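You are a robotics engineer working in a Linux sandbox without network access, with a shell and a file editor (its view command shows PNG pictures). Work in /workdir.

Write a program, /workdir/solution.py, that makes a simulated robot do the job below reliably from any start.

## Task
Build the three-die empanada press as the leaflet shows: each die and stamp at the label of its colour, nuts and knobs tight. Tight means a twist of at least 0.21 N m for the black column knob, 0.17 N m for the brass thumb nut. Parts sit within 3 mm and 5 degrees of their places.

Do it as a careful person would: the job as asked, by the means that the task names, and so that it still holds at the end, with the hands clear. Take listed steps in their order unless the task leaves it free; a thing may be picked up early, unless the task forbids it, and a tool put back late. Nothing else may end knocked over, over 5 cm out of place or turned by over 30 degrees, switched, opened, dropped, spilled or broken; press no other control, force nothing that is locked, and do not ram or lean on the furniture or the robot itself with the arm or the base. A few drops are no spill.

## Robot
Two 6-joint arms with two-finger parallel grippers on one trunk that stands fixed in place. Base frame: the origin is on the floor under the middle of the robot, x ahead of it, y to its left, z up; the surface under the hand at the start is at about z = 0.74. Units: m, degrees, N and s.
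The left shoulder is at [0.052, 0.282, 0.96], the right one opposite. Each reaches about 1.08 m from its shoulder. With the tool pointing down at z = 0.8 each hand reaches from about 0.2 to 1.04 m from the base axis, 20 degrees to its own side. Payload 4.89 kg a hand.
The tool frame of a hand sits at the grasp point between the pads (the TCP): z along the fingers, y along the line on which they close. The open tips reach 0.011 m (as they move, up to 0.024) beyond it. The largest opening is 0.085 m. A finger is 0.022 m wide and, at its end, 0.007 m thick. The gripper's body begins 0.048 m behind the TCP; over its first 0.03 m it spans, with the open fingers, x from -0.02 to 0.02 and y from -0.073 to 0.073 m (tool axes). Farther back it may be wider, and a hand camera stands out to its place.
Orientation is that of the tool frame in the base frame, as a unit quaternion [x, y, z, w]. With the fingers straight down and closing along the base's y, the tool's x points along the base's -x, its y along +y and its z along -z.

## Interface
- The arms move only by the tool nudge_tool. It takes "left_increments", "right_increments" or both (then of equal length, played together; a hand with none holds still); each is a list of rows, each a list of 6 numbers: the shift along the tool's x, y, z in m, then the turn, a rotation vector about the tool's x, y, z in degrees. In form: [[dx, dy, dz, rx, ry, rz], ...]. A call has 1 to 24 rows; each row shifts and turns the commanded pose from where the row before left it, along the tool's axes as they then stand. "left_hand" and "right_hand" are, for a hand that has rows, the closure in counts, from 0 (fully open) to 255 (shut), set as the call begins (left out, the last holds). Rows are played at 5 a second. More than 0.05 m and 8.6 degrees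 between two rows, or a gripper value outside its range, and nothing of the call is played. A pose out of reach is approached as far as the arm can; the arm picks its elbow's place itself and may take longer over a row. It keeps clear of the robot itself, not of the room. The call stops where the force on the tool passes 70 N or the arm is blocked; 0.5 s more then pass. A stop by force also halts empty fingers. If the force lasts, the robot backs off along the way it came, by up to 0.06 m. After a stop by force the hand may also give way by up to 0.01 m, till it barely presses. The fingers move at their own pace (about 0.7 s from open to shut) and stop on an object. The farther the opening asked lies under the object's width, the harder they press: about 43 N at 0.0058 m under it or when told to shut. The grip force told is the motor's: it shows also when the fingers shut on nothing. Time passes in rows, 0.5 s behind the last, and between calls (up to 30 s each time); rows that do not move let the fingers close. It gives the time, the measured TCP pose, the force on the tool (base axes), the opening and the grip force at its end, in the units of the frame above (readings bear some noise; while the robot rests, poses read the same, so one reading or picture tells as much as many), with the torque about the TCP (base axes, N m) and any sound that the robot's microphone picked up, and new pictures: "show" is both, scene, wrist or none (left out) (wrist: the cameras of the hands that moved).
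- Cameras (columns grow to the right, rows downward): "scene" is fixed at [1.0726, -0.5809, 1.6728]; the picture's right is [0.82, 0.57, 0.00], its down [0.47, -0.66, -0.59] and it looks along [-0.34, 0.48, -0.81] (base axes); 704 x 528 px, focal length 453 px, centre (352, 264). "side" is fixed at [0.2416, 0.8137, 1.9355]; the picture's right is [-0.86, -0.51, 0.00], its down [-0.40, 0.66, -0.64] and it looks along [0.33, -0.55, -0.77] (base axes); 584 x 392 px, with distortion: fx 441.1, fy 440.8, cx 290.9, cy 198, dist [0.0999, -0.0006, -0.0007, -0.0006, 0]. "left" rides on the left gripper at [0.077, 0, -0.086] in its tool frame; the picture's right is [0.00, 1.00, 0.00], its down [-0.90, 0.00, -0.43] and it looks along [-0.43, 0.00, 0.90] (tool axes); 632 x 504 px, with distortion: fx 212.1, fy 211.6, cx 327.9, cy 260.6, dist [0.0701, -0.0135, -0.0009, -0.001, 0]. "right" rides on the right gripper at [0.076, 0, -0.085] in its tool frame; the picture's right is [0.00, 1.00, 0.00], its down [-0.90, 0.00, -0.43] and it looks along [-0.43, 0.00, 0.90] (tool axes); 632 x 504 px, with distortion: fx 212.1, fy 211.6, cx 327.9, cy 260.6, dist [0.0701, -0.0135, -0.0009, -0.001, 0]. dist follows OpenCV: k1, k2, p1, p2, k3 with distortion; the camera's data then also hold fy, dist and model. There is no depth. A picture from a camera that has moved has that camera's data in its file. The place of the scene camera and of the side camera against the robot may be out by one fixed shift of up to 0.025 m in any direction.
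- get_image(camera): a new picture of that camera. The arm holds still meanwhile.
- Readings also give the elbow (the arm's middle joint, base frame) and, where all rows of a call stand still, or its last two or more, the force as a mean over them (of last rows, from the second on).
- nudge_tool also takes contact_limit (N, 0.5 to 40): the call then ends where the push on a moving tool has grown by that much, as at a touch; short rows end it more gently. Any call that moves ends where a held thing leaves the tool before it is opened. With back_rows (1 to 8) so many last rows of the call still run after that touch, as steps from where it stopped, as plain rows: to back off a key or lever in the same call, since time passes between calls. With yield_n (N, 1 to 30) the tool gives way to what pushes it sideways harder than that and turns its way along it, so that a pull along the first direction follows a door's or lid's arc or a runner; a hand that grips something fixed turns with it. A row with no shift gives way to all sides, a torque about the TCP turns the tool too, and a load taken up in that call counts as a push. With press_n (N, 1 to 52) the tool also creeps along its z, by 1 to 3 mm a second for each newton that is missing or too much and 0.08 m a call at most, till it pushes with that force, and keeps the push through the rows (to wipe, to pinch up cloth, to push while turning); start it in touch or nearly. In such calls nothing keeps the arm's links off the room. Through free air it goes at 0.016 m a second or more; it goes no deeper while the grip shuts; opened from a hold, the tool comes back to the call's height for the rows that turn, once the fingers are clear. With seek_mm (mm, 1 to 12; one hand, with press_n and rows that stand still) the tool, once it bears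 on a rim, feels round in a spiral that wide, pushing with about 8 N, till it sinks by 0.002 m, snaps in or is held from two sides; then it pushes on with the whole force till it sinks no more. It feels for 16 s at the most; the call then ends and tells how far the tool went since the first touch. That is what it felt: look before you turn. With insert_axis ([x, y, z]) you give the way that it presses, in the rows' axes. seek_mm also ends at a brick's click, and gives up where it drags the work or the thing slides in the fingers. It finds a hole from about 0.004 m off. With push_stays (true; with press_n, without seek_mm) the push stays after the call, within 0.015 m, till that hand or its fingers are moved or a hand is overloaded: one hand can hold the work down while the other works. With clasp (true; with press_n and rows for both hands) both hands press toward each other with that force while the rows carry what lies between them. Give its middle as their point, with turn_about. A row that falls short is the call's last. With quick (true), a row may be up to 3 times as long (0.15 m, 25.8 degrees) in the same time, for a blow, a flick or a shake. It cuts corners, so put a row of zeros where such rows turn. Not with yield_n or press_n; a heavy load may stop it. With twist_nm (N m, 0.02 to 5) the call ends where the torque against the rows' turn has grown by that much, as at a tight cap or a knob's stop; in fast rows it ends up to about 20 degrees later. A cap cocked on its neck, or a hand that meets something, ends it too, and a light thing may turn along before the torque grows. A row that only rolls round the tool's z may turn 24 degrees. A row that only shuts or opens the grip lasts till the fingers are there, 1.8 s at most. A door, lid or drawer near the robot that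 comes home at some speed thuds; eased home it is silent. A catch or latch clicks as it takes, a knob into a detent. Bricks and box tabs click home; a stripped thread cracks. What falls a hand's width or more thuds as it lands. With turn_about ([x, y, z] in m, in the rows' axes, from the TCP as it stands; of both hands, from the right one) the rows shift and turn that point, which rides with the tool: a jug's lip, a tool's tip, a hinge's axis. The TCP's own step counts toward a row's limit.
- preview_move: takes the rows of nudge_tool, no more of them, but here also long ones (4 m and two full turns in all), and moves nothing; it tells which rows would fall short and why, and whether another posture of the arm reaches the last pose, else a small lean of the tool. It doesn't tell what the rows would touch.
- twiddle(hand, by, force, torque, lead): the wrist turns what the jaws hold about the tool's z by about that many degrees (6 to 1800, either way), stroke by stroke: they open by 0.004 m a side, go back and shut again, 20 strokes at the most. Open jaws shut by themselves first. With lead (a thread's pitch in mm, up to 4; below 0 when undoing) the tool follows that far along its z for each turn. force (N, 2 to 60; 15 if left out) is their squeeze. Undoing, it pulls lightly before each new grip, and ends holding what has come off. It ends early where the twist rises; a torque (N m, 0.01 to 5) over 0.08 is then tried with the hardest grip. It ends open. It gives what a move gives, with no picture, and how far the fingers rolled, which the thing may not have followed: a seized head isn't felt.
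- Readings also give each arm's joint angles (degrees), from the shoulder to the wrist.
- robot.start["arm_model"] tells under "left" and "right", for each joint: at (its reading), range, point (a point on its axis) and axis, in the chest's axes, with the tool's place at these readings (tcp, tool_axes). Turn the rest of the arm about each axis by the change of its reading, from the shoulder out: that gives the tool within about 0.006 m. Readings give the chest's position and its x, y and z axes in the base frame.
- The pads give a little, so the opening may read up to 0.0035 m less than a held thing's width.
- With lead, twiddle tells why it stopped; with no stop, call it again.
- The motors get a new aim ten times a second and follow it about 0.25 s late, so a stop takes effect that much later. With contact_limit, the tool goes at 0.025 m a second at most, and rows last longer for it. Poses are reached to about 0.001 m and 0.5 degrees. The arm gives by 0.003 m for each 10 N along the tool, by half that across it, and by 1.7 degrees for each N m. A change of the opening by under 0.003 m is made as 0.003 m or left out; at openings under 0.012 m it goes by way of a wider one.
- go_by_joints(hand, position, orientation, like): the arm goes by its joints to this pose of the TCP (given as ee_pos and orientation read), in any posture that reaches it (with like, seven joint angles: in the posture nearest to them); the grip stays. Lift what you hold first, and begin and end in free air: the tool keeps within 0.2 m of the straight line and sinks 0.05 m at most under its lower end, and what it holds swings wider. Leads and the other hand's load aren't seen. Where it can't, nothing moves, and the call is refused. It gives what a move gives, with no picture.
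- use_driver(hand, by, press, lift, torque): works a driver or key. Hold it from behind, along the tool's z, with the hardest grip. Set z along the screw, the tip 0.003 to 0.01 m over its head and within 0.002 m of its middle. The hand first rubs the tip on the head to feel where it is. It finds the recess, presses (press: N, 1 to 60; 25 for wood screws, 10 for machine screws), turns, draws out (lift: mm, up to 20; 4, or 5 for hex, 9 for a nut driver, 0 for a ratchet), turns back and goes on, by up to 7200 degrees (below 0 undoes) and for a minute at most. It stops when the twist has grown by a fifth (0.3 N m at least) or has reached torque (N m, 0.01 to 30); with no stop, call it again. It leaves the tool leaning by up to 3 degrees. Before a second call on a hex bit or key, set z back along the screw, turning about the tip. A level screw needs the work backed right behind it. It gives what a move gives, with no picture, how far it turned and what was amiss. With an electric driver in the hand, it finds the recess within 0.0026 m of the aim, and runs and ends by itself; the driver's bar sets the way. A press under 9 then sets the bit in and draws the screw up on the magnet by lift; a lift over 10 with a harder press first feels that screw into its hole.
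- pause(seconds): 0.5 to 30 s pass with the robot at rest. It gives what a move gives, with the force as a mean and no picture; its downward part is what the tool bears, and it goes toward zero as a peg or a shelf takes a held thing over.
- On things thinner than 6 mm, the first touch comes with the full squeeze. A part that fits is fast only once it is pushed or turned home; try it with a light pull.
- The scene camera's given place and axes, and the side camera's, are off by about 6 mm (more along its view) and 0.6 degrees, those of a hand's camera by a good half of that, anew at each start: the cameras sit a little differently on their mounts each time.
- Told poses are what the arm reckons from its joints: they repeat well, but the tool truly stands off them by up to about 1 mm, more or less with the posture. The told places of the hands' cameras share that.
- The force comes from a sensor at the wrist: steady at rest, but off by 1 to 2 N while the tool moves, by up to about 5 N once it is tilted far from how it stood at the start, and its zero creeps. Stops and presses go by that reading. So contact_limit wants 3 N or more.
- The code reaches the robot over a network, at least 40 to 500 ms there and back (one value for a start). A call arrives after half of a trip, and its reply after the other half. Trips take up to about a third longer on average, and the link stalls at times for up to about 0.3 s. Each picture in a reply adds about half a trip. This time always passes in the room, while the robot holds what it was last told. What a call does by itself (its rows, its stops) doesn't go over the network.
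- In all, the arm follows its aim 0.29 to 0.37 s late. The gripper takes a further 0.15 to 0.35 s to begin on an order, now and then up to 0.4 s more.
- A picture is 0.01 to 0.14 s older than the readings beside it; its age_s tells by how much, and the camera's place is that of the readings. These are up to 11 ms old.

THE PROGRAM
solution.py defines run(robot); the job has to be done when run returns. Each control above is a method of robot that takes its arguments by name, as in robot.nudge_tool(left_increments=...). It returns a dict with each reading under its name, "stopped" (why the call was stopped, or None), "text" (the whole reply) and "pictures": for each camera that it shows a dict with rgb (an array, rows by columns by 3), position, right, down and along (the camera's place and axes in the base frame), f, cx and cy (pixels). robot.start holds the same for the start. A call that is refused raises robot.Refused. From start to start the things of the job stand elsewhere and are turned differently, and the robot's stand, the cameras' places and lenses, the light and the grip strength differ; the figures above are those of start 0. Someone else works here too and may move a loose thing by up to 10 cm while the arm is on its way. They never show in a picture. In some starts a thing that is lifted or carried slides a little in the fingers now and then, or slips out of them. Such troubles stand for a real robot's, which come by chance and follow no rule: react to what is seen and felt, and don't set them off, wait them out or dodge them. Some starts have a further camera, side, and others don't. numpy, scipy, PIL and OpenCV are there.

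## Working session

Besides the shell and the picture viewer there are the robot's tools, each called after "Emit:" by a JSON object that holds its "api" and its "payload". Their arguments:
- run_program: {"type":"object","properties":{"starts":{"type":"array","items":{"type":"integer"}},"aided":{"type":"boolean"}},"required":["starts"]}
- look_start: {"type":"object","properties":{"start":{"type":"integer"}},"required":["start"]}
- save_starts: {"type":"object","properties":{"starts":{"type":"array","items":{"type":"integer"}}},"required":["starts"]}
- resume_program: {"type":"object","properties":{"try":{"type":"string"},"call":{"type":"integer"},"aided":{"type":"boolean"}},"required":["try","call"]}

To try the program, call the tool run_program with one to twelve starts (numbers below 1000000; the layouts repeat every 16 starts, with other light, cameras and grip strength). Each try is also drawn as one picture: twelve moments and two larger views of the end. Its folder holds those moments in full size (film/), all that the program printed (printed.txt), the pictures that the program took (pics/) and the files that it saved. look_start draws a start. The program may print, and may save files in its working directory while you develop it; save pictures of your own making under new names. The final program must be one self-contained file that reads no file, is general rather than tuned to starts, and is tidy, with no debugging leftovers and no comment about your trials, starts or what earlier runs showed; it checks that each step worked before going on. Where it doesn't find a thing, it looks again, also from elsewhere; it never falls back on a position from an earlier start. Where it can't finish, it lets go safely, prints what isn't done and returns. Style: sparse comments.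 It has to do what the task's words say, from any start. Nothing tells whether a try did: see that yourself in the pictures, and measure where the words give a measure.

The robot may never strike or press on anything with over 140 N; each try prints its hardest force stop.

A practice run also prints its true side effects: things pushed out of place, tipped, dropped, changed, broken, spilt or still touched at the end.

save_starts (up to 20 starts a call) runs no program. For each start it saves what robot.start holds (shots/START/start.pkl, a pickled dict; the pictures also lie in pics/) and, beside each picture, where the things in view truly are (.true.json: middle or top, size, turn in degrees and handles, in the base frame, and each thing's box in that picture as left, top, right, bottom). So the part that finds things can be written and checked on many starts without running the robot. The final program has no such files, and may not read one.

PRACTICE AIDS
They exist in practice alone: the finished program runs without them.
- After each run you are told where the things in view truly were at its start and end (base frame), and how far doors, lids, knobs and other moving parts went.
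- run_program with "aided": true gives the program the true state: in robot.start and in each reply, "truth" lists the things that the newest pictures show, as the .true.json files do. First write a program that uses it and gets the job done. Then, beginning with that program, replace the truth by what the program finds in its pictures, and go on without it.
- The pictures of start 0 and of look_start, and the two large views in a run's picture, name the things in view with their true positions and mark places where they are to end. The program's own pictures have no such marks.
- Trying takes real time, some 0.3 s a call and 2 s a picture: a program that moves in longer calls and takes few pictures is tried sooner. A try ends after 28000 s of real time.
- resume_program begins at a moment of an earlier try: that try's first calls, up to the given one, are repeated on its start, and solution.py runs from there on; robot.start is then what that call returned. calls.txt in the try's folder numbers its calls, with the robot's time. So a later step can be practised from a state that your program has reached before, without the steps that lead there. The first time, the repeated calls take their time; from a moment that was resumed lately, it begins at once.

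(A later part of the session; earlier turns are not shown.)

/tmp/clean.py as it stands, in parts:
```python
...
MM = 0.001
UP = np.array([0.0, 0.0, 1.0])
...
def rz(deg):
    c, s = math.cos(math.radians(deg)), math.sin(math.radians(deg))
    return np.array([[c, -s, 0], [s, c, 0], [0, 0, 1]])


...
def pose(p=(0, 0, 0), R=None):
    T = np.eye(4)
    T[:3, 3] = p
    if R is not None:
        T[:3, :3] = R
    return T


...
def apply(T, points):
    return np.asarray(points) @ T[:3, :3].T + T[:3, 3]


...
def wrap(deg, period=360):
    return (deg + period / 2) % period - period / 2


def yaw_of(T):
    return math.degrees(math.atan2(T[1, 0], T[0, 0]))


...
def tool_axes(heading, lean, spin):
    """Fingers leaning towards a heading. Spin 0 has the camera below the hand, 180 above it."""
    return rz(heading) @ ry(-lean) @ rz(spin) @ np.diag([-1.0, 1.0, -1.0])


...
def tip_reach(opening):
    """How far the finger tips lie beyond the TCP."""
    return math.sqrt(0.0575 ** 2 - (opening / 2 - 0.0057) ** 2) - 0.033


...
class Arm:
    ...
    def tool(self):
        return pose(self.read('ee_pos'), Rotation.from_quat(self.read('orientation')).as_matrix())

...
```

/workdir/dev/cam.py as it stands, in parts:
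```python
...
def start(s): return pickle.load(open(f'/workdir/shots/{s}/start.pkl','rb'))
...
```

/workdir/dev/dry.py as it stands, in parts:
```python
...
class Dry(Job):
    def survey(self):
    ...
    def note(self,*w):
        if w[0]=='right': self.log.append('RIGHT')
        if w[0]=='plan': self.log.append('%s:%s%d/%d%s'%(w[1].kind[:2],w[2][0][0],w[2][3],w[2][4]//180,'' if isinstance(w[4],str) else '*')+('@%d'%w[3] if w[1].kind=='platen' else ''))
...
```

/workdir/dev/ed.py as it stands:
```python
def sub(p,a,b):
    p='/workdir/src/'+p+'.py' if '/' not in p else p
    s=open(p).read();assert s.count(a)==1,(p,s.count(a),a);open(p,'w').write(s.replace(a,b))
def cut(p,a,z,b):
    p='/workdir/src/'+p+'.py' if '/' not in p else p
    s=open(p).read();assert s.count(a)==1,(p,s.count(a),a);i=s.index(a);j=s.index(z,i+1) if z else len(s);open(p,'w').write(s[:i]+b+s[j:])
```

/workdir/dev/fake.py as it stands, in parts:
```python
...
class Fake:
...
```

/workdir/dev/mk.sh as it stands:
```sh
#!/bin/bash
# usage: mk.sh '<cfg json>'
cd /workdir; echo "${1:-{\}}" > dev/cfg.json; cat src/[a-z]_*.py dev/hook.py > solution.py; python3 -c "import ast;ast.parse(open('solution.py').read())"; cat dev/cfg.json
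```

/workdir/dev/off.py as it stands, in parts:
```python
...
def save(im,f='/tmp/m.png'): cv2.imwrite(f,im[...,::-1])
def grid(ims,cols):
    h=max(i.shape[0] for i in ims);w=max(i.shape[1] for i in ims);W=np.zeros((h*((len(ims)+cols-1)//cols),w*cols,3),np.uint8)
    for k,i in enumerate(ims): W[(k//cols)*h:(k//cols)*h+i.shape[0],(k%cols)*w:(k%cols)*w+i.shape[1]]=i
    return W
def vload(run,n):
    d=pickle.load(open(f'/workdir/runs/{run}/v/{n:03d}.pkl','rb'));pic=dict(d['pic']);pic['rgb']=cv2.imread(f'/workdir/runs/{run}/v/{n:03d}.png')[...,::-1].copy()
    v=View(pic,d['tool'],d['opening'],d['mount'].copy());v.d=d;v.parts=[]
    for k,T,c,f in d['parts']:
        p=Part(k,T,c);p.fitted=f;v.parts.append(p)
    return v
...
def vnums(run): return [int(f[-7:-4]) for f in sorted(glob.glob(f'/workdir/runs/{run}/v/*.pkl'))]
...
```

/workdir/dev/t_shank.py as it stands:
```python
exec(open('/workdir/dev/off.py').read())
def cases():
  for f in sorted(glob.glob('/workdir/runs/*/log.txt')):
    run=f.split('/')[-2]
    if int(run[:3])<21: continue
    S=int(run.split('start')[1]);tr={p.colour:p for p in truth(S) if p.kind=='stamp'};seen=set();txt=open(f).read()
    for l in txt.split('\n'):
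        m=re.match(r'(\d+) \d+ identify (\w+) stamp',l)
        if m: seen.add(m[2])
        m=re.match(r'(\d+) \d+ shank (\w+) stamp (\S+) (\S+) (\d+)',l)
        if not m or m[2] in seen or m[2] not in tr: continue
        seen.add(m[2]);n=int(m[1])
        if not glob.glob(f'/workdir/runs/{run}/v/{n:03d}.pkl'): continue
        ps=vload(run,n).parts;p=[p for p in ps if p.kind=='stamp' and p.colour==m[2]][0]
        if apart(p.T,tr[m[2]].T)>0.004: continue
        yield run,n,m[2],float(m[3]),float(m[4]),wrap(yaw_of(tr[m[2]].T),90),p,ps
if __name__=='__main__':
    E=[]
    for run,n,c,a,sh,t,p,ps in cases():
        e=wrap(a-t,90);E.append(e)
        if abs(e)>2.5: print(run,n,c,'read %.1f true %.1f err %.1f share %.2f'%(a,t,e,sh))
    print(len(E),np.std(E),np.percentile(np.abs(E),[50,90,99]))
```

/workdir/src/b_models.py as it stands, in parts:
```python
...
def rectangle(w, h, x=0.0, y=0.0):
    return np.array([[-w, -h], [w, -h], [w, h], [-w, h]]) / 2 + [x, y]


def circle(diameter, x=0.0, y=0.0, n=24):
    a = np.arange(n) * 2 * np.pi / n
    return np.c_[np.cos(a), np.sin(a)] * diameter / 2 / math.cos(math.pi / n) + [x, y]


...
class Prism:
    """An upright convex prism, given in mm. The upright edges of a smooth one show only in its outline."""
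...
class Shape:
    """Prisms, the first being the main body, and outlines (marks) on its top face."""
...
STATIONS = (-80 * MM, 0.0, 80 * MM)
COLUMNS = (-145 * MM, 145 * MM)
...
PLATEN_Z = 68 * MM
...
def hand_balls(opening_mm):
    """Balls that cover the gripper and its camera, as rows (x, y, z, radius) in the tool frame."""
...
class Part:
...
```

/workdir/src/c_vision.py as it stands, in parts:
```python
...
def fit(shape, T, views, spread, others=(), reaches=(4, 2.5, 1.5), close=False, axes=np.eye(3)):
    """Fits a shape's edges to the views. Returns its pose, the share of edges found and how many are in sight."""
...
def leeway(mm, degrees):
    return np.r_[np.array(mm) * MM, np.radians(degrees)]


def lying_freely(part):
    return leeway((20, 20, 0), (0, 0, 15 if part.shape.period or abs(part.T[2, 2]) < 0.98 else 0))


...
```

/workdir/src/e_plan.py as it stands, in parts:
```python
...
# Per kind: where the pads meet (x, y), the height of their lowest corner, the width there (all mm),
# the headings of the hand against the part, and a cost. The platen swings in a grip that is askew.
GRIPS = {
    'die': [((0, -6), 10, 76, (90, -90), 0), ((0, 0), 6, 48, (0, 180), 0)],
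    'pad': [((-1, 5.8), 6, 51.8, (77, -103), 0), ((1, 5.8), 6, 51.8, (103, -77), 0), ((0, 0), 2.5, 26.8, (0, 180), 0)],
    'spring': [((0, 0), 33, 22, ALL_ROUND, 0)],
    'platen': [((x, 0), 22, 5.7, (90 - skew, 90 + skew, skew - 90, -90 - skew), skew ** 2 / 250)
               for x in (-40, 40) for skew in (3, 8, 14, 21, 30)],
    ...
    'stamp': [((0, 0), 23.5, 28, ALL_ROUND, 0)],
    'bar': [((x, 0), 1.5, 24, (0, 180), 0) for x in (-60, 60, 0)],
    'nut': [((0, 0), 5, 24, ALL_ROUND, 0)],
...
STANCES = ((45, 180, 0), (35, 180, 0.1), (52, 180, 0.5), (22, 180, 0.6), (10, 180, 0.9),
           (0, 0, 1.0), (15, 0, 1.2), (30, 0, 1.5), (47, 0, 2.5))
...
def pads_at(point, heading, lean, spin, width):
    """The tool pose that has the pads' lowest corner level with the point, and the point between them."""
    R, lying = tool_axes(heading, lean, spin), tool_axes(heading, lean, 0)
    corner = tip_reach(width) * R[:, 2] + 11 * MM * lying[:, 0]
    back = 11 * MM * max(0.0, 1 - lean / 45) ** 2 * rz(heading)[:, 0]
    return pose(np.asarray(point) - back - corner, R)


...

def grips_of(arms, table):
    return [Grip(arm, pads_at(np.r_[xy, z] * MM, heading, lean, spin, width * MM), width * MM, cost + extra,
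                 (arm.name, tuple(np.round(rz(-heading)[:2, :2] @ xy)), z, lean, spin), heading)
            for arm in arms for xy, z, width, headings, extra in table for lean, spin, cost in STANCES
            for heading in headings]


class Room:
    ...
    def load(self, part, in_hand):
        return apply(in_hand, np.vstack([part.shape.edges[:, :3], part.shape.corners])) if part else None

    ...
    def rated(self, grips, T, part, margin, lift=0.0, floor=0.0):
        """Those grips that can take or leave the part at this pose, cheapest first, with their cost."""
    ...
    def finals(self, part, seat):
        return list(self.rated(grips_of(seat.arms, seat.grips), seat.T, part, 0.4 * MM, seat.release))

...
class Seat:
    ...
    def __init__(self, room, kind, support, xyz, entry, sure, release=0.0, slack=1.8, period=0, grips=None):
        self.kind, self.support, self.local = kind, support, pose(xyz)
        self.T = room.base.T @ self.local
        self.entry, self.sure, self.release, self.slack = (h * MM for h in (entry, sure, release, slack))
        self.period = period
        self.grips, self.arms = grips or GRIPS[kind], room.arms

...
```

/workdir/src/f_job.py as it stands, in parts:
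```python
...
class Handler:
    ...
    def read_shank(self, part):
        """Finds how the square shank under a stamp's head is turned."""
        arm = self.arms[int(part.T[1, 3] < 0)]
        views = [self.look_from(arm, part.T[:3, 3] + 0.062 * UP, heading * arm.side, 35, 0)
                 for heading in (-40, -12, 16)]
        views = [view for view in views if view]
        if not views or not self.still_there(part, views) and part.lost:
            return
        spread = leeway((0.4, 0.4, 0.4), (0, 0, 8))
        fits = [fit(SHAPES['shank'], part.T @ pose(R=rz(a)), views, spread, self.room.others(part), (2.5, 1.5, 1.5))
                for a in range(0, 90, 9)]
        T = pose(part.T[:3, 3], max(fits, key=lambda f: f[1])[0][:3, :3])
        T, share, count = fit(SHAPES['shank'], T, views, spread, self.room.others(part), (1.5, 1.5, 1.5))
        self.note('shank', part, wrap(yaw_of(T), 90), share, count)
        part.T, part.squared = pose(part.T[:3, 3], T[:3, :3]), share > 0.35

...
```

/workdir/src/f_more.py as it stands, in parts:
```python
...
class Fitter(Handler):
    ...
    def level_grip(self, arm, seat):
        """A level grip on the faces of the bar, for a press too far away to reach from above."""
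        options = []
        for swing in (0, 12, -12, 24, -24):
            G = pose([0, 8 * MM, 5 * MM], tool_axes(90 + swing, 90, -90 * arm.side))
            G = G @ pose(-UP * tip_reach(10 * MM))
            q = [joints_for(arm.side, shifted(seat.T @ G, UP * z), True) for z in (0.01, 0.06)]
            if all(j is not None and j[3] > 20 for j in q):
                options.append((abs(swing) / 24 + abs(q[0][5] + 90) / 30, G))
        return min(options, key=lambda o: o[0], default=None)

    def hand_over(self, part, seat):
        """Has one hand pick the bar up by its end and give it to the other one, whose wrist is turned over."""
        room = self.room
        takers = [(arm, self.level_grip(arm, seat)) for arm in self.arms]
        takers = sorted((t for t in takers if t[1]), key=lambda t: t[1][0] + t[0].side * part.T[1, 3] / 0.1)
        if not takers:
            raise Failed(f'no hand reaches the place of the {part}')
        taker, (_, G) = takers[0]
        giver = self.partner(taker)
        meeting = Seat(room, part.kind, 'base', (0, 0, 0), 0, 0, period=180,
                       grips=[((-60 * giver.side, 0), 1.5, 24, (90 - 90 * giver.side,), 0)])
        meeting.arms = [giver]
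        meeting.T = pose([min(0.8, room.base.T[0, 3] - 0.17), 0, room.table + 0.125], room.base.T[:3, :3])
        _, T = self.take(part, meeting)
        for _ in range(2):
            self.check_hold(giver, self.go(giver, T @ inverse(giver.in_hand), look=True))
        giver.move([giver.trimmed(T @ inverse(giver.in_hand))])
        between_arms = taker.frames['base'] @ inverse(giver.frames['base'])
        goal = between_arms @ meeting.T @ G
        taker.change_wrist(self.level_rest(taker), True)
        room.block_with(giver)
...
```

View /tmp/m.png

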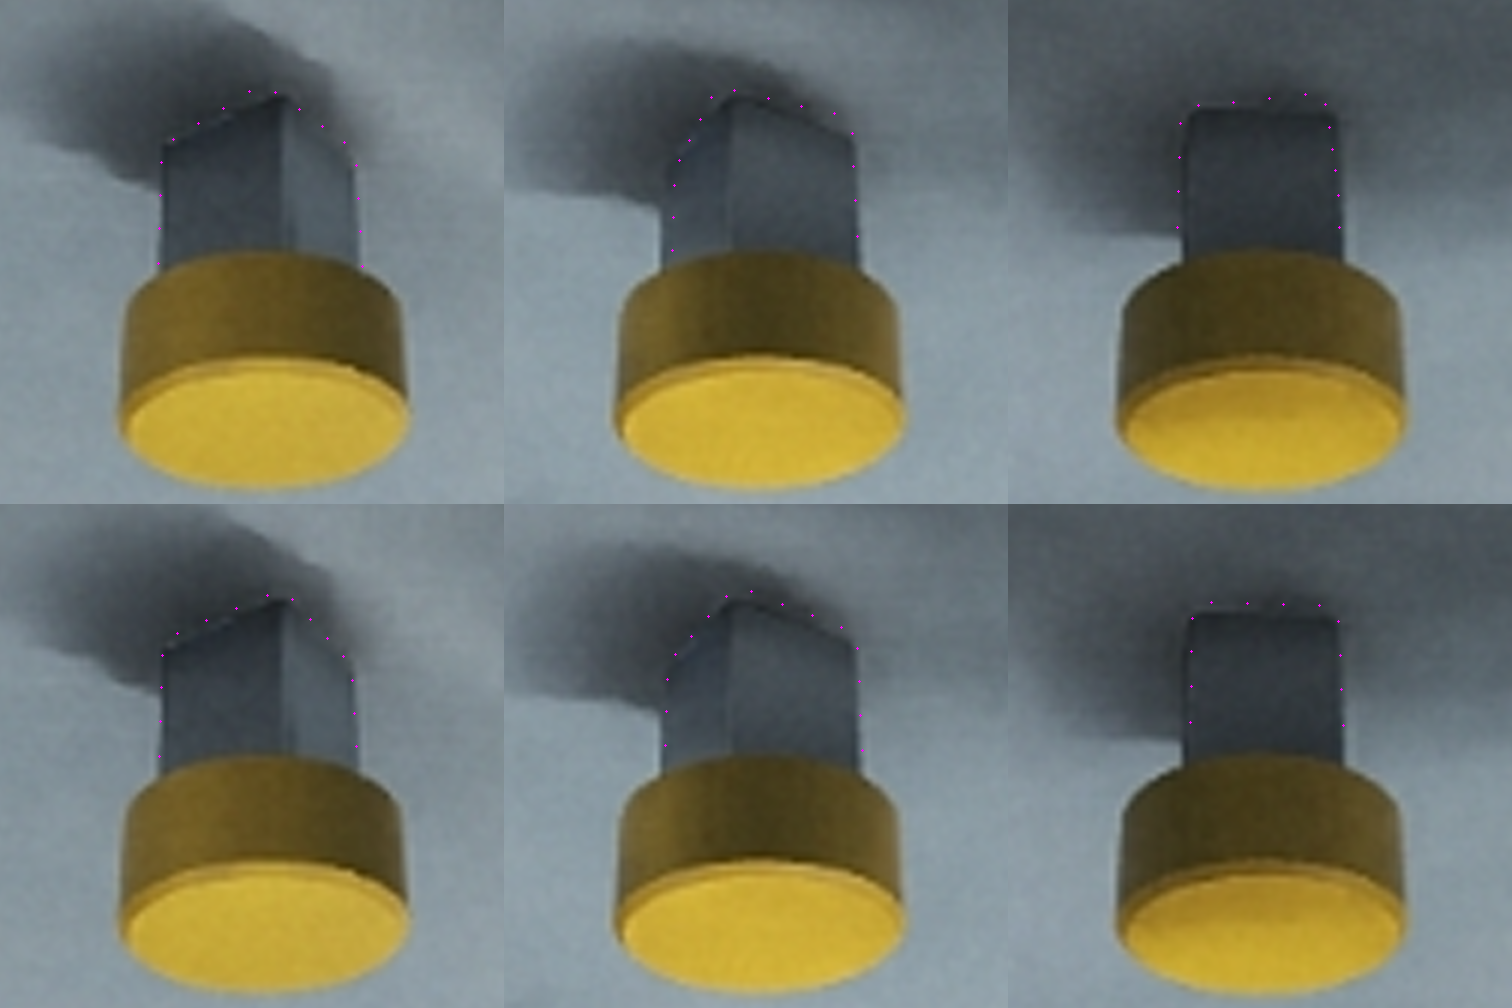

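```bash
cd /workdir && cat > dev/t_shank2.py <<'E'
exec(open('/workdir/dev/t_shank.py').read().split("if __name__")[0])
C=[]
for run,n,c,a,sh,t,p,ps in cases():
    ns=[x for x in vnums(run) if x<=n][-3:];views=[vload(run,x) for x in ns]
    views=[v for v in views if np.linalg.norm(v.tool[:2,3]-p.T[:2,3])<0.04]
    others=[o for o in ps if o is not p]
    T=fit(p.shape,p.T,views,lying_freely(p),others,(7,4,2.5,1.5))[0]
    C.append((run,n,t,T,views,others))
def read(shape,T0,views,others,sp,r1,r2,step):
    spread=leeway((sp[0],)*3,(0,0,sp[1]))
    fits=[fit(shape,T0@pose(R=rz(a)),views,spread,others,r1) for a in range(0,90,step)]
    T=pose(T0[:3,3],max(fits,key=lambda f:f[1])[0][:3,:3])
    T,share,count=fit(shape,T,views,spread,others,r2)
    return wrap(yaw_of(T),90),share,fits
def sh(w,z,smooth): return Shape([Prism(rectangle(w,w),z,22,smooth=smooth),Prism(circle(28),22,34,seen=False)],period=90)
V={'now':(sh(14.9,.5,True),(0.4,8),(2.5,1.5,1.5),(1.5,1.5,1.5),9),
 'crease':(sh(14.9,.5,False),(0.4,8),(2.5,1.5,1.5),(1.5,1.5,1.5),9),
 'z1':(sh(14.9,1,True),(0.4,8),(2.5,1.5,1.5),(1.5,1.5,1.5),9),
 'creasez1':(sh(14.7,1,False),(0.4,8),(2.5,1.5,1.5),(1.5,1.5,1.5),9),
 'loose':(sh(14.9,.5,True),(1,8),(2.5,1.5,1.5),(2,1.5,1.5),6),
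 'creaseloose':(sh(14.7,1,False),(1,8),(2.5,1.5,1.5),(2,1.5,1.5),6)}
for k in list(V)[int(sys.argv[1])::2]:
    R=[read(V[k][0],T,v,o,*V[k][1:]) for _,_,t,T,v,o in C];E=np.array([wrap(r[0]-c[2],90) for r,c in zip(R,C)])
    print(k,'std %.2f'%E.std(),np.sort(np.abs(E))[-6:].round(1),'share',np.percentile([r[1] for r in R],[0,10,50]).round(2),flush=True)
    if k=='now':
        for r,c in zip(R,C):
            if c[0]=='030_start68' and c[1]==340: print([(round(wrap(yaw_of(f[0]),90)),round(f[1],2)) for f in r[2]],r[0])
E
cd dev; (python3 t_shank2.py 1 > /tmp/s1.txt 2>&1 &); timeout 500 python3 t_shank2.py 0; sleep 20; cat /tmp/s1.txt; grep -v '^[0-9]* *!' ../runs/026_start39/log.txt | grep -A8 -m1 "plan bar"
```

```text
now std 1.74 [ 2.7  2.8  2.8  3.5  4.4 10.9] share [0.5  0.58 0.73]
[(-6, 0.62), (4, 0.4), (13, 0.31), (27, 0.27), (37, 0.28), (-37, 0.4), (-27, 0.59), (-23, 0.6), (-18, 0.62), (-8, 0.62)] -7.120215893791283
z1 std 1.33 [2.5 2.5 2.5 2.8 2.9 7. ] share [0.41 0.62 0.75]
loose std 1.16 [2.2 2.4 2.4 2.6 2.6 3.1] share [0.53 0.64 0.77]
crease std 1.91 [3.3 3.4 3.9 4.2 4.8 5. ] share [0.49 0.57 0.69]
creasez1 std 1.94 [3.4 3.6 3.8 3.9 4.4 6.3] share [0.46 0.56 0.67]
creaseloose std 1.77 [2.9 3.1 3.4 3.6 3.6 3.9] share [0.48 0.59 0.69]
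450 1564 plan bar (right,(-60.00,0.00),1.50,45,180) 0 direct
451 1570 refit bar [-0.46 0.607] -0.01 0.72 90
459 1601 identify bar [813.5 -150.7 744.5] 5 1.57 [812.9 -151.4 739.8] 0.36
459 1601 plan bar (right,(-60.00,0.00),1.50,45,180) 0 direct
460 1612 refit bar [-0.064 0.881] 0.14 0.69 90
468 1642 identify bar [813.4 -150.8 744.5] 5 1.57 [812.9 -150.8 739.9] 0.45
468 1642 plan bar (right,(-60.00,0.00),1.50,45,180) 0 direct
469 1654 refit bar [0.255 0.271] 0.10 0.68 90
477 1685 identify bar [813.5 -151 744.5] 5 1.57 [812.9 -151.4 739.8] 0.35
```

```bash
cd /workdir && python3 - <<'E'
exec(open('/workdir/dev/ed.py').read())
sub('f_job',"spread = leeway((0.4, 0.4, 0.4), (0, 0, 8))","spread = leeway((1, 1, 1), (0, 0, 8))")
sub('f_job',"for a in range(0, 90, 9)]","for a in range(0, 90, 6)]")
sub('f_job',"self.room.others(part), (1.5, 1.5, 1.5))\n        self.note('shank'","self.room.others(part), (2, 1.5, 1.5))\n        self.note('shank'")
E
cat > /tmp/c.py <<'E'
import os;os.chdir('/workdir/dev')
exec(open('dry.py').read().split("if __name__")[0])
# clearance between the hands at the hand-over
for off in (60,50,45,40):
  out=[]
  for lean,spin,_ in STANCES:
    g=pads_at(np.array([-off,0,1.5])*MM,0,lean,spin,24*MM);hb=hand_balls(24);A=np.c_[apply(g,hb[:,:3]),hb[:,3]]
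    worst=9
    for side in (1,):
      for swing in (0,12,-12,24,-24):
        G=pose([0,8*MM,5*MM],tool_axes(90+swing,90,-90*side))@pose(-UP*tip_reach(10*MM))
        d=[]
        for sd in (1,-1):
          G=pose([0,8*MM,5*MM],tool_axes(90+swing,90,-90*sd))@pose(-UP*tip_reach(10*MM))
          m=9
          for w in (35,10):
            hb=hand_balls(w);Bb=np.c_[apply(G,hb[:,:3]),hb[:,3]]
            m=min(m,(cdist(A[:,:3],Bb[:,:3])-A[:,3:]-Bb[:,3]).min())
          d.append(m)
        worst=min(worst,max(d))
    out.append('%d/%d:%.0f'%(lean,spin//180,worst/MM))
  print(off,' '.join(out))
for S in range(16):
    f=Fake(pickle.load(open(f'/workdir/shots/{S%16}/start.pkl','rb')));j=Dry(f);j.log=[];j.survey();r=j.room;b=r.base.T
    r.parts=[Part('platen',b@pose(UP*PLATEN_Z),fitted=True)]+[Part('stamp',b@pose([x,0,0.06]),fitted=True) for x in STATIONS]+[Part('knob',b@pose([x,0,0.0925]),fitted=True) for x in COLUMNS]+[Part('die',b@pose([x,0,0.018]),fitted=True) for x in STATIONS]
    seat=j.seat('bar','platen',0,0,94,entry=21,sure=8,period=180,grips=[((x,0),1.5,24,(0,180),0) for x in (0,-15,15,-30,30,-45,45,-60,60)])
    F=r.finals(Part('bar',pose()),seat);best={}
    for c,g in F: best.setdefault(int(abs(g.family[1][0])),'%s%d/%d:%.1f'%(g.arm.name[0],g.family[3],g.family[4]//180,c))
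    print(S,sorted(best.items()))
E
python3 /tmp/c.py
```

```text
60 45/1:7 35/1:5 52/1:9 22/1:5 10/1:3 0/0:1 15/0:4 30/0:4 47/0:7
50 45/1:-0 35/1:-1 52/1:0 22/1:-1 10/1:-3 0/0:-5 15/0:-2 30/0:-1 47/0:-0
45 45/1:-1 35/1:-1 52/1:-1 22/1:-2 10/1:-4 0/0:-4 15/0:-3 30/0:-2 47/0:-0
40 45/1:-2 35/1:-2 52/1:-2 22/1:-3 10/1:-5 0/0:-5 15/0:-4 30/0:-3 47/0:-1
0 [(0, 'l45/1:0.8'), (15, 'l45/1:0.7'), (30, 'l45/1:0.6'), (45, 'l45/1:0.5'), (60, 'l45/1:0.5')]
1 []
2 []
3 [(0, 'r45/1:0.9'), (15, 'r45/1:0.7'), (30, 'r45/1:0.6'), (45, 'r45/1:0.5'), (60, 'r45/1:0.5')]
4 []
5 [(0, 'r45/1:0.9'), (15, 'r45/1:0.7'), (30, 'r45/1:0.6'), (45, 'r45/1:0.5'), (60, 'r45/1:0.5')]
6 []
7 [(0, 'r45/1:0.9'), (15, 'r45/1:0.7'), (30, 'r45/1:0.6'), (45, 'r45/1:0.5'), (60, 'r45/1:0.5')]
8 [(0, 'l45/1:0.5'), (15, 'l45/1:0.5'), (30, 'l45/1:0.5'), (45, 'l35/1:0.5'), (60, 'l35/1:0.5')]
9 [(0, 'l45/1:0.8'), (15, 'l45/1:0.7'), (30, 'l45/1:0.6'), (45, 'l45/1:0.5'), (60, 'l45/1:0.5')]
10 [(0, 'r45/1:0.9'), (15, 'r45/1:0.7'), (30, 'r45/1:0.6'), (45, 'r45/1:0.5'), (60, 'r45/1:0.5')]
11 []
12 [(0, 'r45/1:0.5'), (15, 'r45/1:0.5'), (30, 'r45/1:0.5'), (45, 'r45/1:0.5'), (60, 'r35/1:0.5')]
13 [(0, 'r45/1:0.5'), (15, 'r45/1:0.5'), (30, 'r45/1:0.5'), (45, 'r45/1:0.5'), (60, 'r35/1:0.5')]
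14 []
15 [(0, 'r45/1:0.5'), (15, 'r45/1:0.5'), (30, 'r45/1:0.5'), (45, 'r45/1:0.5'), (60, 'r35/1:0.5')]
```

```bash
cd /workdir && grep -l "hold bar.* 0.04 0.04" runs/02[67]*/log.txt; python3 - <<'E'
exec(open('/workdir/dev/ed.py').read())
sub('e_plan',"'bar': [((x, 0), 1.5, 24, (0, 180), 0) for x in (-60, 60, 0)],","'bar': [((x, 0), 1.5, 24, (0, 180), abs(x) / 50) for x in (0, -30, 30, -60, 60)],")
sub('e_plan',"and a cost. The platen swings in a grip that is askew.","and a cost. The platen swings in a grip that is askew,\n# and the bar in one that is far from its middle.")
sub('f_more',"G = pose([0, 8 * MM, 5 * MM], tool_axes","G = pose(np.array([-10 * arm.side, 8, 5]) * MM, tool_axes")
sub('f_more',"grips=[((-60 * giver.side, 0), 1.5, 24,","grips=[((-50 * giver.side, 0), 1.5, 24,")
sub('f_more',"Has one hand pick the bar up by its end and give it","Has one hand pick the bar up off its middle and give it")
E
sed -n 1,12p src/e_plan.py; cd dev; (FROM=st timeout 560 python3 dry.py 0 1 2 3 4 5 6 7 > /tmp/d0.txt 2>&1 &); FROM=st timeout 560 python3 dry.py 8 9 10 11 12 13 14 15 | grep -v built; sleep 60; grep -v built /tmp/d0.txt; grep -v '^[0-9]* *!' ../runs/027_start54/log.txt | grep -A5 -m1 "plan bar"
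```

```text
runs/027_start54/log.txt

# ---------------------------------------------------------------- planning

ALL_ROUND = tuple(range(-180, 180, 15))
# Per kind: where the pads meet (x, y), the height of their lowest corner, the width there (all mm),
# the headings of the hand against the part, and a cost. The platen swings in a grip that is askew,
# and the bar in one that is far from its middle.
GRIPS = {
    'die': [((0, -6), 10, 76, (90, -90), 0), ((0, 0), 6, 48, (0, 180), 0)],
    'pad': [((-1, 5.8), 6, 51.8, (77, -103), 0), ((1, 5.8), 6, 51.8, (103, -77), 0), ((0, 0), 2.5, 26.8, (0, 180), 0)],
    'spring': [((0, 0), 33, 22, ALL_ROUND, 0)],
    'platen': [((x, 0), 22, 5.7, (90 - skew, 90 + skew, skew - 90, -90 - skew), skew ** 2 / 250)
8 23s rows 2105 calls 227 st:l45/1 st:l35/1 st:r45/1 ba:l45/1 nu:l45/1 [l29/152] nu:r45/1 [l47/136]
9 22s rows 2175 calls 236 st:l45/1 st:l45/1 st:l45/1 ba:l45/1 nu:r45/1 [l47/144] nu:r45/1 [r47/128]
10 30s rows 1893 calls 218 st:l45/1 st:r45/1 st:r45/1 ba:r45/1 nu:r45/1 [r47/120] nu:r45/1 [r29/128]
11 17s rows 1946 calls 217 st:l45/1 st:l35/1 st:r45/1 HAND ba:l35/1 nu:r45/1 [l47/120] nu:r45/1 [l47/104]
12 24s rows 1897 calls 216 st:l45/1 st:r35/1 st:r35/1 ba:r45/1 nu:r45/1 [r47/136] nu:r45/1 [r29/144]
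13 22s rows 1915 calls 221 st:l45/1 st:r35/1 st:r35/1 ba:r45/1 nu:r35/1 [r47/136] nu:r45/1 [r29/144]
14 14s rows 1955 calls 220 st:l30/0 st:l45/1 st:r45/1 HAND ba:r35/1 nu:l45/1 [l47/88] nu:r52/1 [l47/56]
15 21s rows 1821 calls 211 st:r45/1 st:r35/1 st:r35/1 ba:r45/1 nu:r45/1 [r29/120] nu:r45/1 [r29/144]
0 20s rows 1891 calls 215 st:r45/1 st:l45/1 st:l45/1 ba:l45/1 nu:r45/1 [l47/144] nu:l45/1 [l47/120]
1 19s rows 2297 calls 257 st:l35/1 st:r45/1 st:r35/1 HAND ba:l35/1* ba:r35/1 nu:r45/1 [l47/112] nu:r45/1 [r47/96]
2 20s rows 2012 calls 234 st:l35/1 st:l35/1 st:r45/1 HAND ba:r35/1 nu:l45/1 [l47/128] nu:r45/1 [l47/112]
3 27s rows 1904 calls 214 st:l45/1 st:l45/1 st:r35/1 ba:r45/1 nu:l45/1 [l47/136] nu:r45/1 [r29/128]
4 18s rows 2161 calls 240 st:l45/1 st:l35/1 st:l45/1 HAND ba:r22/1 nu:r45/1 [l47/120] nu:r45/1 [l47/104]
5 22s rows 1818 calls 210 st:r45/1 st:r45/1 st:r35/1 ba:r45/1 nu:r45/1 [r47/120] nu:r45/1 [r29/128]
6 17s rows 2097 calls 234 st:l35/1 st:r45/1 st:r35/1 HAND ba:r35/1 nu:r45/1 [l47/112] nu:r35/1 [r47/96]
7 20s rows 1789 calls 204 st:l45/1 st:r45/1 st:r35/1 ba:r45/1 nu:r45/1 [l47/128] nu:r45/1 [r29/128]
410 1269 plan bar (right,(-60.00,0.00),1.50,35,180) 0 direct
411 1273 refit bar [-0.69 -0.46] 0.11 0.80 90
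414 1279 grasp bar [0.23 0.1 0.11] 24.00 26.10
415 1282 hold bar [0.7 -0.1 0.04] [0.01 -0.15 -0.07] 0.04 0.04 81
415 1282 TROUBLE bar the bar does not sit in the fingers as it should
428 1330 identify bar [789.6 11.5 745.7] 5 1.89 [789.8 11.5 740.8] 0.08
```

```bash
cd /workdir && python3 - <<'E'
exec(open('/workdir/dev/ed.py').read())
sub('e_plan',"def grips_of(arms, table):","def grips_of(arms, table, stances=STANCES):")
sub('e_plan',"for lean, spin, cost in STANCES\n            for heading","for lean, spin, cost in stances\n            for heading")
sub('e_plan',"self.rated(grips_of(seat.arms, seat.grips), seat.T, part, 0.4 * MM, seat.release))","self.rated(grips_of(seat.arms, seat.grips, seat.stances), seat.T, part, 0.4 * MM, seat.release))")
sub('e_plan',"self.grips, self.arms = grips or GRIPS[kind], room.arms","self.grips, self.arms, self.stances = grips or GRIPS[kind], room.arms, STANCES")
sub('f_more',"        meeting.arms = [giver]\n","""        # The more upright the pads, the longer their hold on the bar's sides.
        meeting.arms, meeting.stances = [giver], ((22, 180, 0), (35, 180, 1), (45, 180, 1.2))
""")
E
cd dev; FROM=HA timeout 560 python3 dry.py 1 2 4 6 11 14 17 18 | grep -v built; cd ..; ls runs/030_start66/state*; dev/mk.sh '{"resume":[["030_start66",430]],"until":"bar"}'
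```

```text
1 32s rows 2298 calls 257 HAND ba:l35/1* ba:r22/1 nu:r45/1 [l47/112] nu:r45/1 [r47/96]
2 30s rows 2013 calls 234 HAND ba:r22/1 nu:l45/1 [l47/128] nu:r45/1 [l47/112]
4 32s rows 2161 calls 240 HAND ba:r22/1 nu:r45/1 [l47/120] nu:r45/1 [l47/104]
6 33s rows 2098 calls 234 HAND ba:r22/1 nu:r45/1 [l47/112] nu:r35/1 [r47/96]
11 29s rows 1947 calls 217 HAND ba:l22/1 nu:r45/1 [l47/120] nu:r45/1 [l47/104]
14 26s rows 1956 calls 220 HAND ba:r22/1 nu:l45/1 [l47/88] nu:r52/1 [l47/56]
17 28s rows 2286 calls 255 HAND ba:l35/1* ba:r22/1 nu:l45/1 [l47/112] nu:r45/1 [r47/96]
18 34s rows 2042 calls 234 HAND ba:r22/1 nu:l45/1 [l47/136] nu:r45/1 [l47/112]
runs/030_start66/state_024.pkl
runs/030_start66/state_036.pkl
runs/030_start66/state_045.pkl
runs/030_start66/state_058.pkl
runs/030_start66/state_070.pkl
runs/030_start66/state_090.pkl
runs/030_start66/state_110.pkl
runs/030_start66/state_118.pkl
runs/030_start66/state_128.pkl
runs/030_start66/state_137.pkl
runs/030_start66/state_145.pkl
runs/030_start66/state_155.pkl
runs/030_start66/state_250.pkl
runs/030_start66/state_382.pkl
runs/030_start66/state_389.pkl
runs/030_start66/state_403.pkl
runs/030_start66/state_418.pkl
runs/030_start66/state_430.pkl
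runs/030_start66/state_493.pkl
runs/030_start66/state_619.pkl
runs/030_start66/state_916.pkl
{"resume":[["030_start66",430]],"until":"bar"}
```

Emit:
{"api": "resume_program", "payload": {"try": "030_start66", "call": 430}}

```text
start 66: the program ran to its end; ended at 1202 s after 34 calls; force stops 0; side effects: none; picture: runs/031_start66/film.png
truly, at the start (base frame, m): red empanada die middle [0.71, 0.379, 0.75], turned -85.0 degrees; ejector pad middle [0.998, 0.494, 0.746], turned 146.0 degrees; red flavour stamp middle [0.7, -0.101, 0.757], turned 65.0 degrees; yellow empanada die middle [0.797, 0.254, 0.75], turned -55.0 degrees; ejector pad middle [0.677, 0.605, 0.746], turned -78.0 degrees; yellow flavour stamp middle [0.707, -0.047, 0.757], turned 177.0 degrees; green empanada die middle [0.852, 0.362, 0.75], turned -39.0 degrees; ejector pad middle [0.695, 0.483, 0.746], turned -58.0 degrees; green flavour stamp middle [0.792, -0.235, 0.757], turned -144.0 degrees; crimping platen middle [0.686, 0.159, 0.763], turned -90.0 degrees; blue clamp bar middle [0.872, -0.019, 0.745], turned -104.0 degrees; return spring middle [0.646, 0.542, 0.767], turned -13.0 degrees; stop collar middle [0.758, 0.017, 0.744], turned 25.0 degrees; return spring middle [0.903, 0.258, 0.767], turned -19.0 degrees; stop collar middle [0.899, -0.241, 0.744], turned -106.0 degrees; black column knob middle [0.872, -0.338, 0.751], turned 153.0 degrees
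truly, at the end (base frame, m): red empanada die middle [0.98, 0.21, 0.768], turned -90.0 degrees; ejector pad middle [0.983, 0.13, 0.773], turned -90.0 degrees; red flavour stamp middle [0.98, 0.21, 0.818], turned 92.0 degrees; yellow empanada die middle [0.98, 0.13, 0.768], turned -90.0 degrees; ejector pad middle [0.983, 0.21, 0.773], turned -91.0 degrees; yellow flavour stamp middle [0.979, 0.131, 0.818], turned 180.0 degrees; green empanada die middle [0.98, 0.05, 0.768], turned -90.0 degrees; ejector pad middle [0.982, 0.05, 0.773], turned -89.0 degrees; green flavour stamp middle [0.98, 0.051, 0.818], turned -91.0 degrees; crimping platen middle [0.98, 0.13, 0.831], turned -90.0 degrees; blue clamp bar middle [0.98, 0.13, 0.84], turned 90.0 degrees; return spring middle [0.98, 0.275, 0.785], turned -28.0 degrees; stop collar middle [0.98, 0.275, 0.828], turned 39.0 degrees; return spring middle [0.981, -0.016, 0.785], turned -35.0 degrees; stop collar middle [0.98, -0.015, 0.827], turned -91.0 degrees; black column knob middle [0.98, 0.275, 0.844], turned 61.0 degrees
```

```bash
cd /workdir && cat runs/031_start66/log.txt | cut -c1-170; cat > /tmp/a.py <<'E'
exec(open('/workdir/dev/off.py').read())
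run='031_start66';ns=vnums(run);print(ns)
save(grid([vload(run,n).rgb for n in ns[:6]],3))
E
python3 /tmp/a.py
```

```text
430 1111 resumed /workdir/runs/030_start66/state_430.pkl 0.00
430 1111 plan bar (right,(0.00,0.00),1.50,22,180) 0 [0.73 0.01]
432 1120 refit bar [0.024 0.018] -0.08 0.87 77
435 1125 grasp bar [0.18 -0.02 -0.56] 23.90 20.50
439 1138 plan bar (right,(-50.00,-0.00),1.50,22,180) 180 direct
440 1144 refit bar [-0.627 -0.509] -0.00 0.90 90
443 1148 grasp bar [0.54 -0.49 -0.06] 23.90 20.60
444 1151 hold bar [-0.3 -0.4 -0.12] [0 0.12 -0] 0.82 0.82 73
445 1154 hold bar [0.4 -0.33 -0.15] [-0.01 -0.15 0.08] 0.81 0.81 73
450 1166 taken 9.90 [-1.6 4.7 -5.5] [-0.66 -0.02 0.33]
451 1169 passed [-0.64 0.89 -0.51] -0.03 0.79 90
456 1179 down 19.00 [0.01 -0.025] [-2.1 4.6 -6.9]
457 1180 down 14.90 [-0.29 -0.625] [-1.4 5.6 -5.2]
462 1197 touch 0.85 [-1 0 -1.7]
464 1202 inspect bar [-0.7 -0.16 0.17] 0.68 0.04 0.91 59
464 1202 DONE bar cpu 5
[432, 440, 444, 445, 451, 464]
```

View /tmp/m.png

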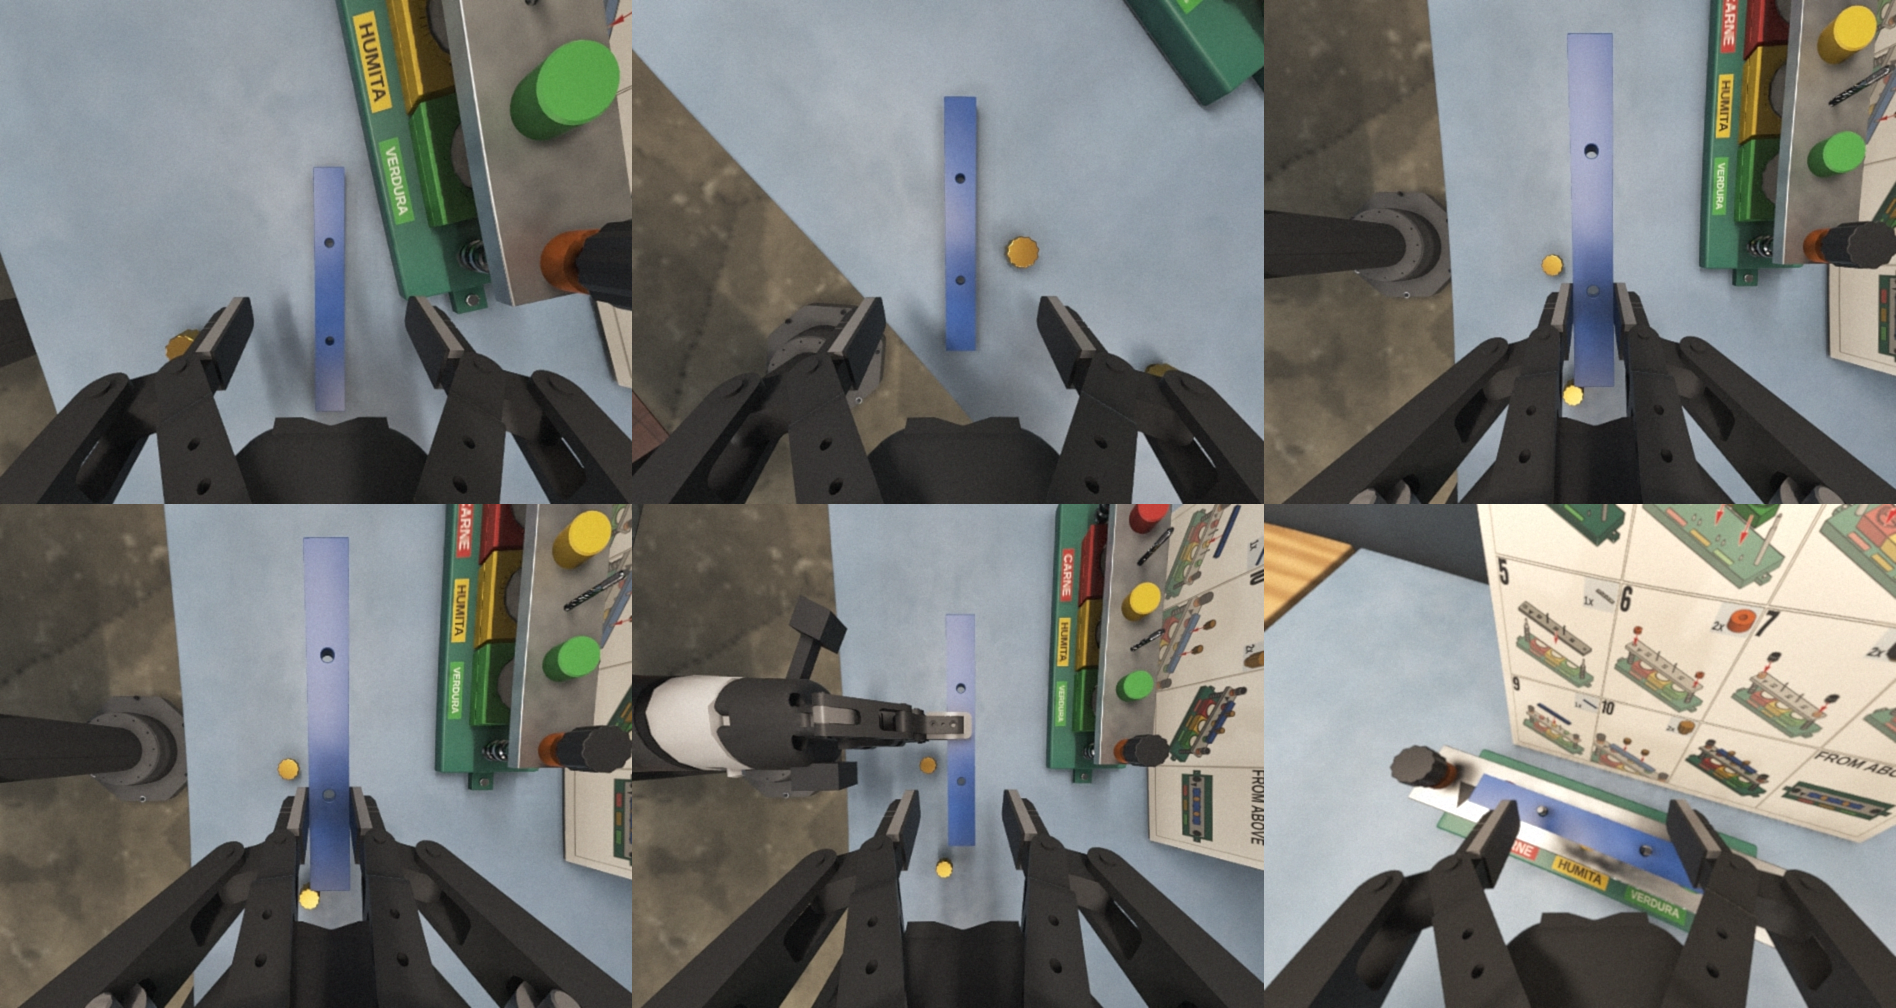

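```bash
cd /workdir && dev/mk.sh '{"limit":4500}'
```

```text
{"limit":4500}
```

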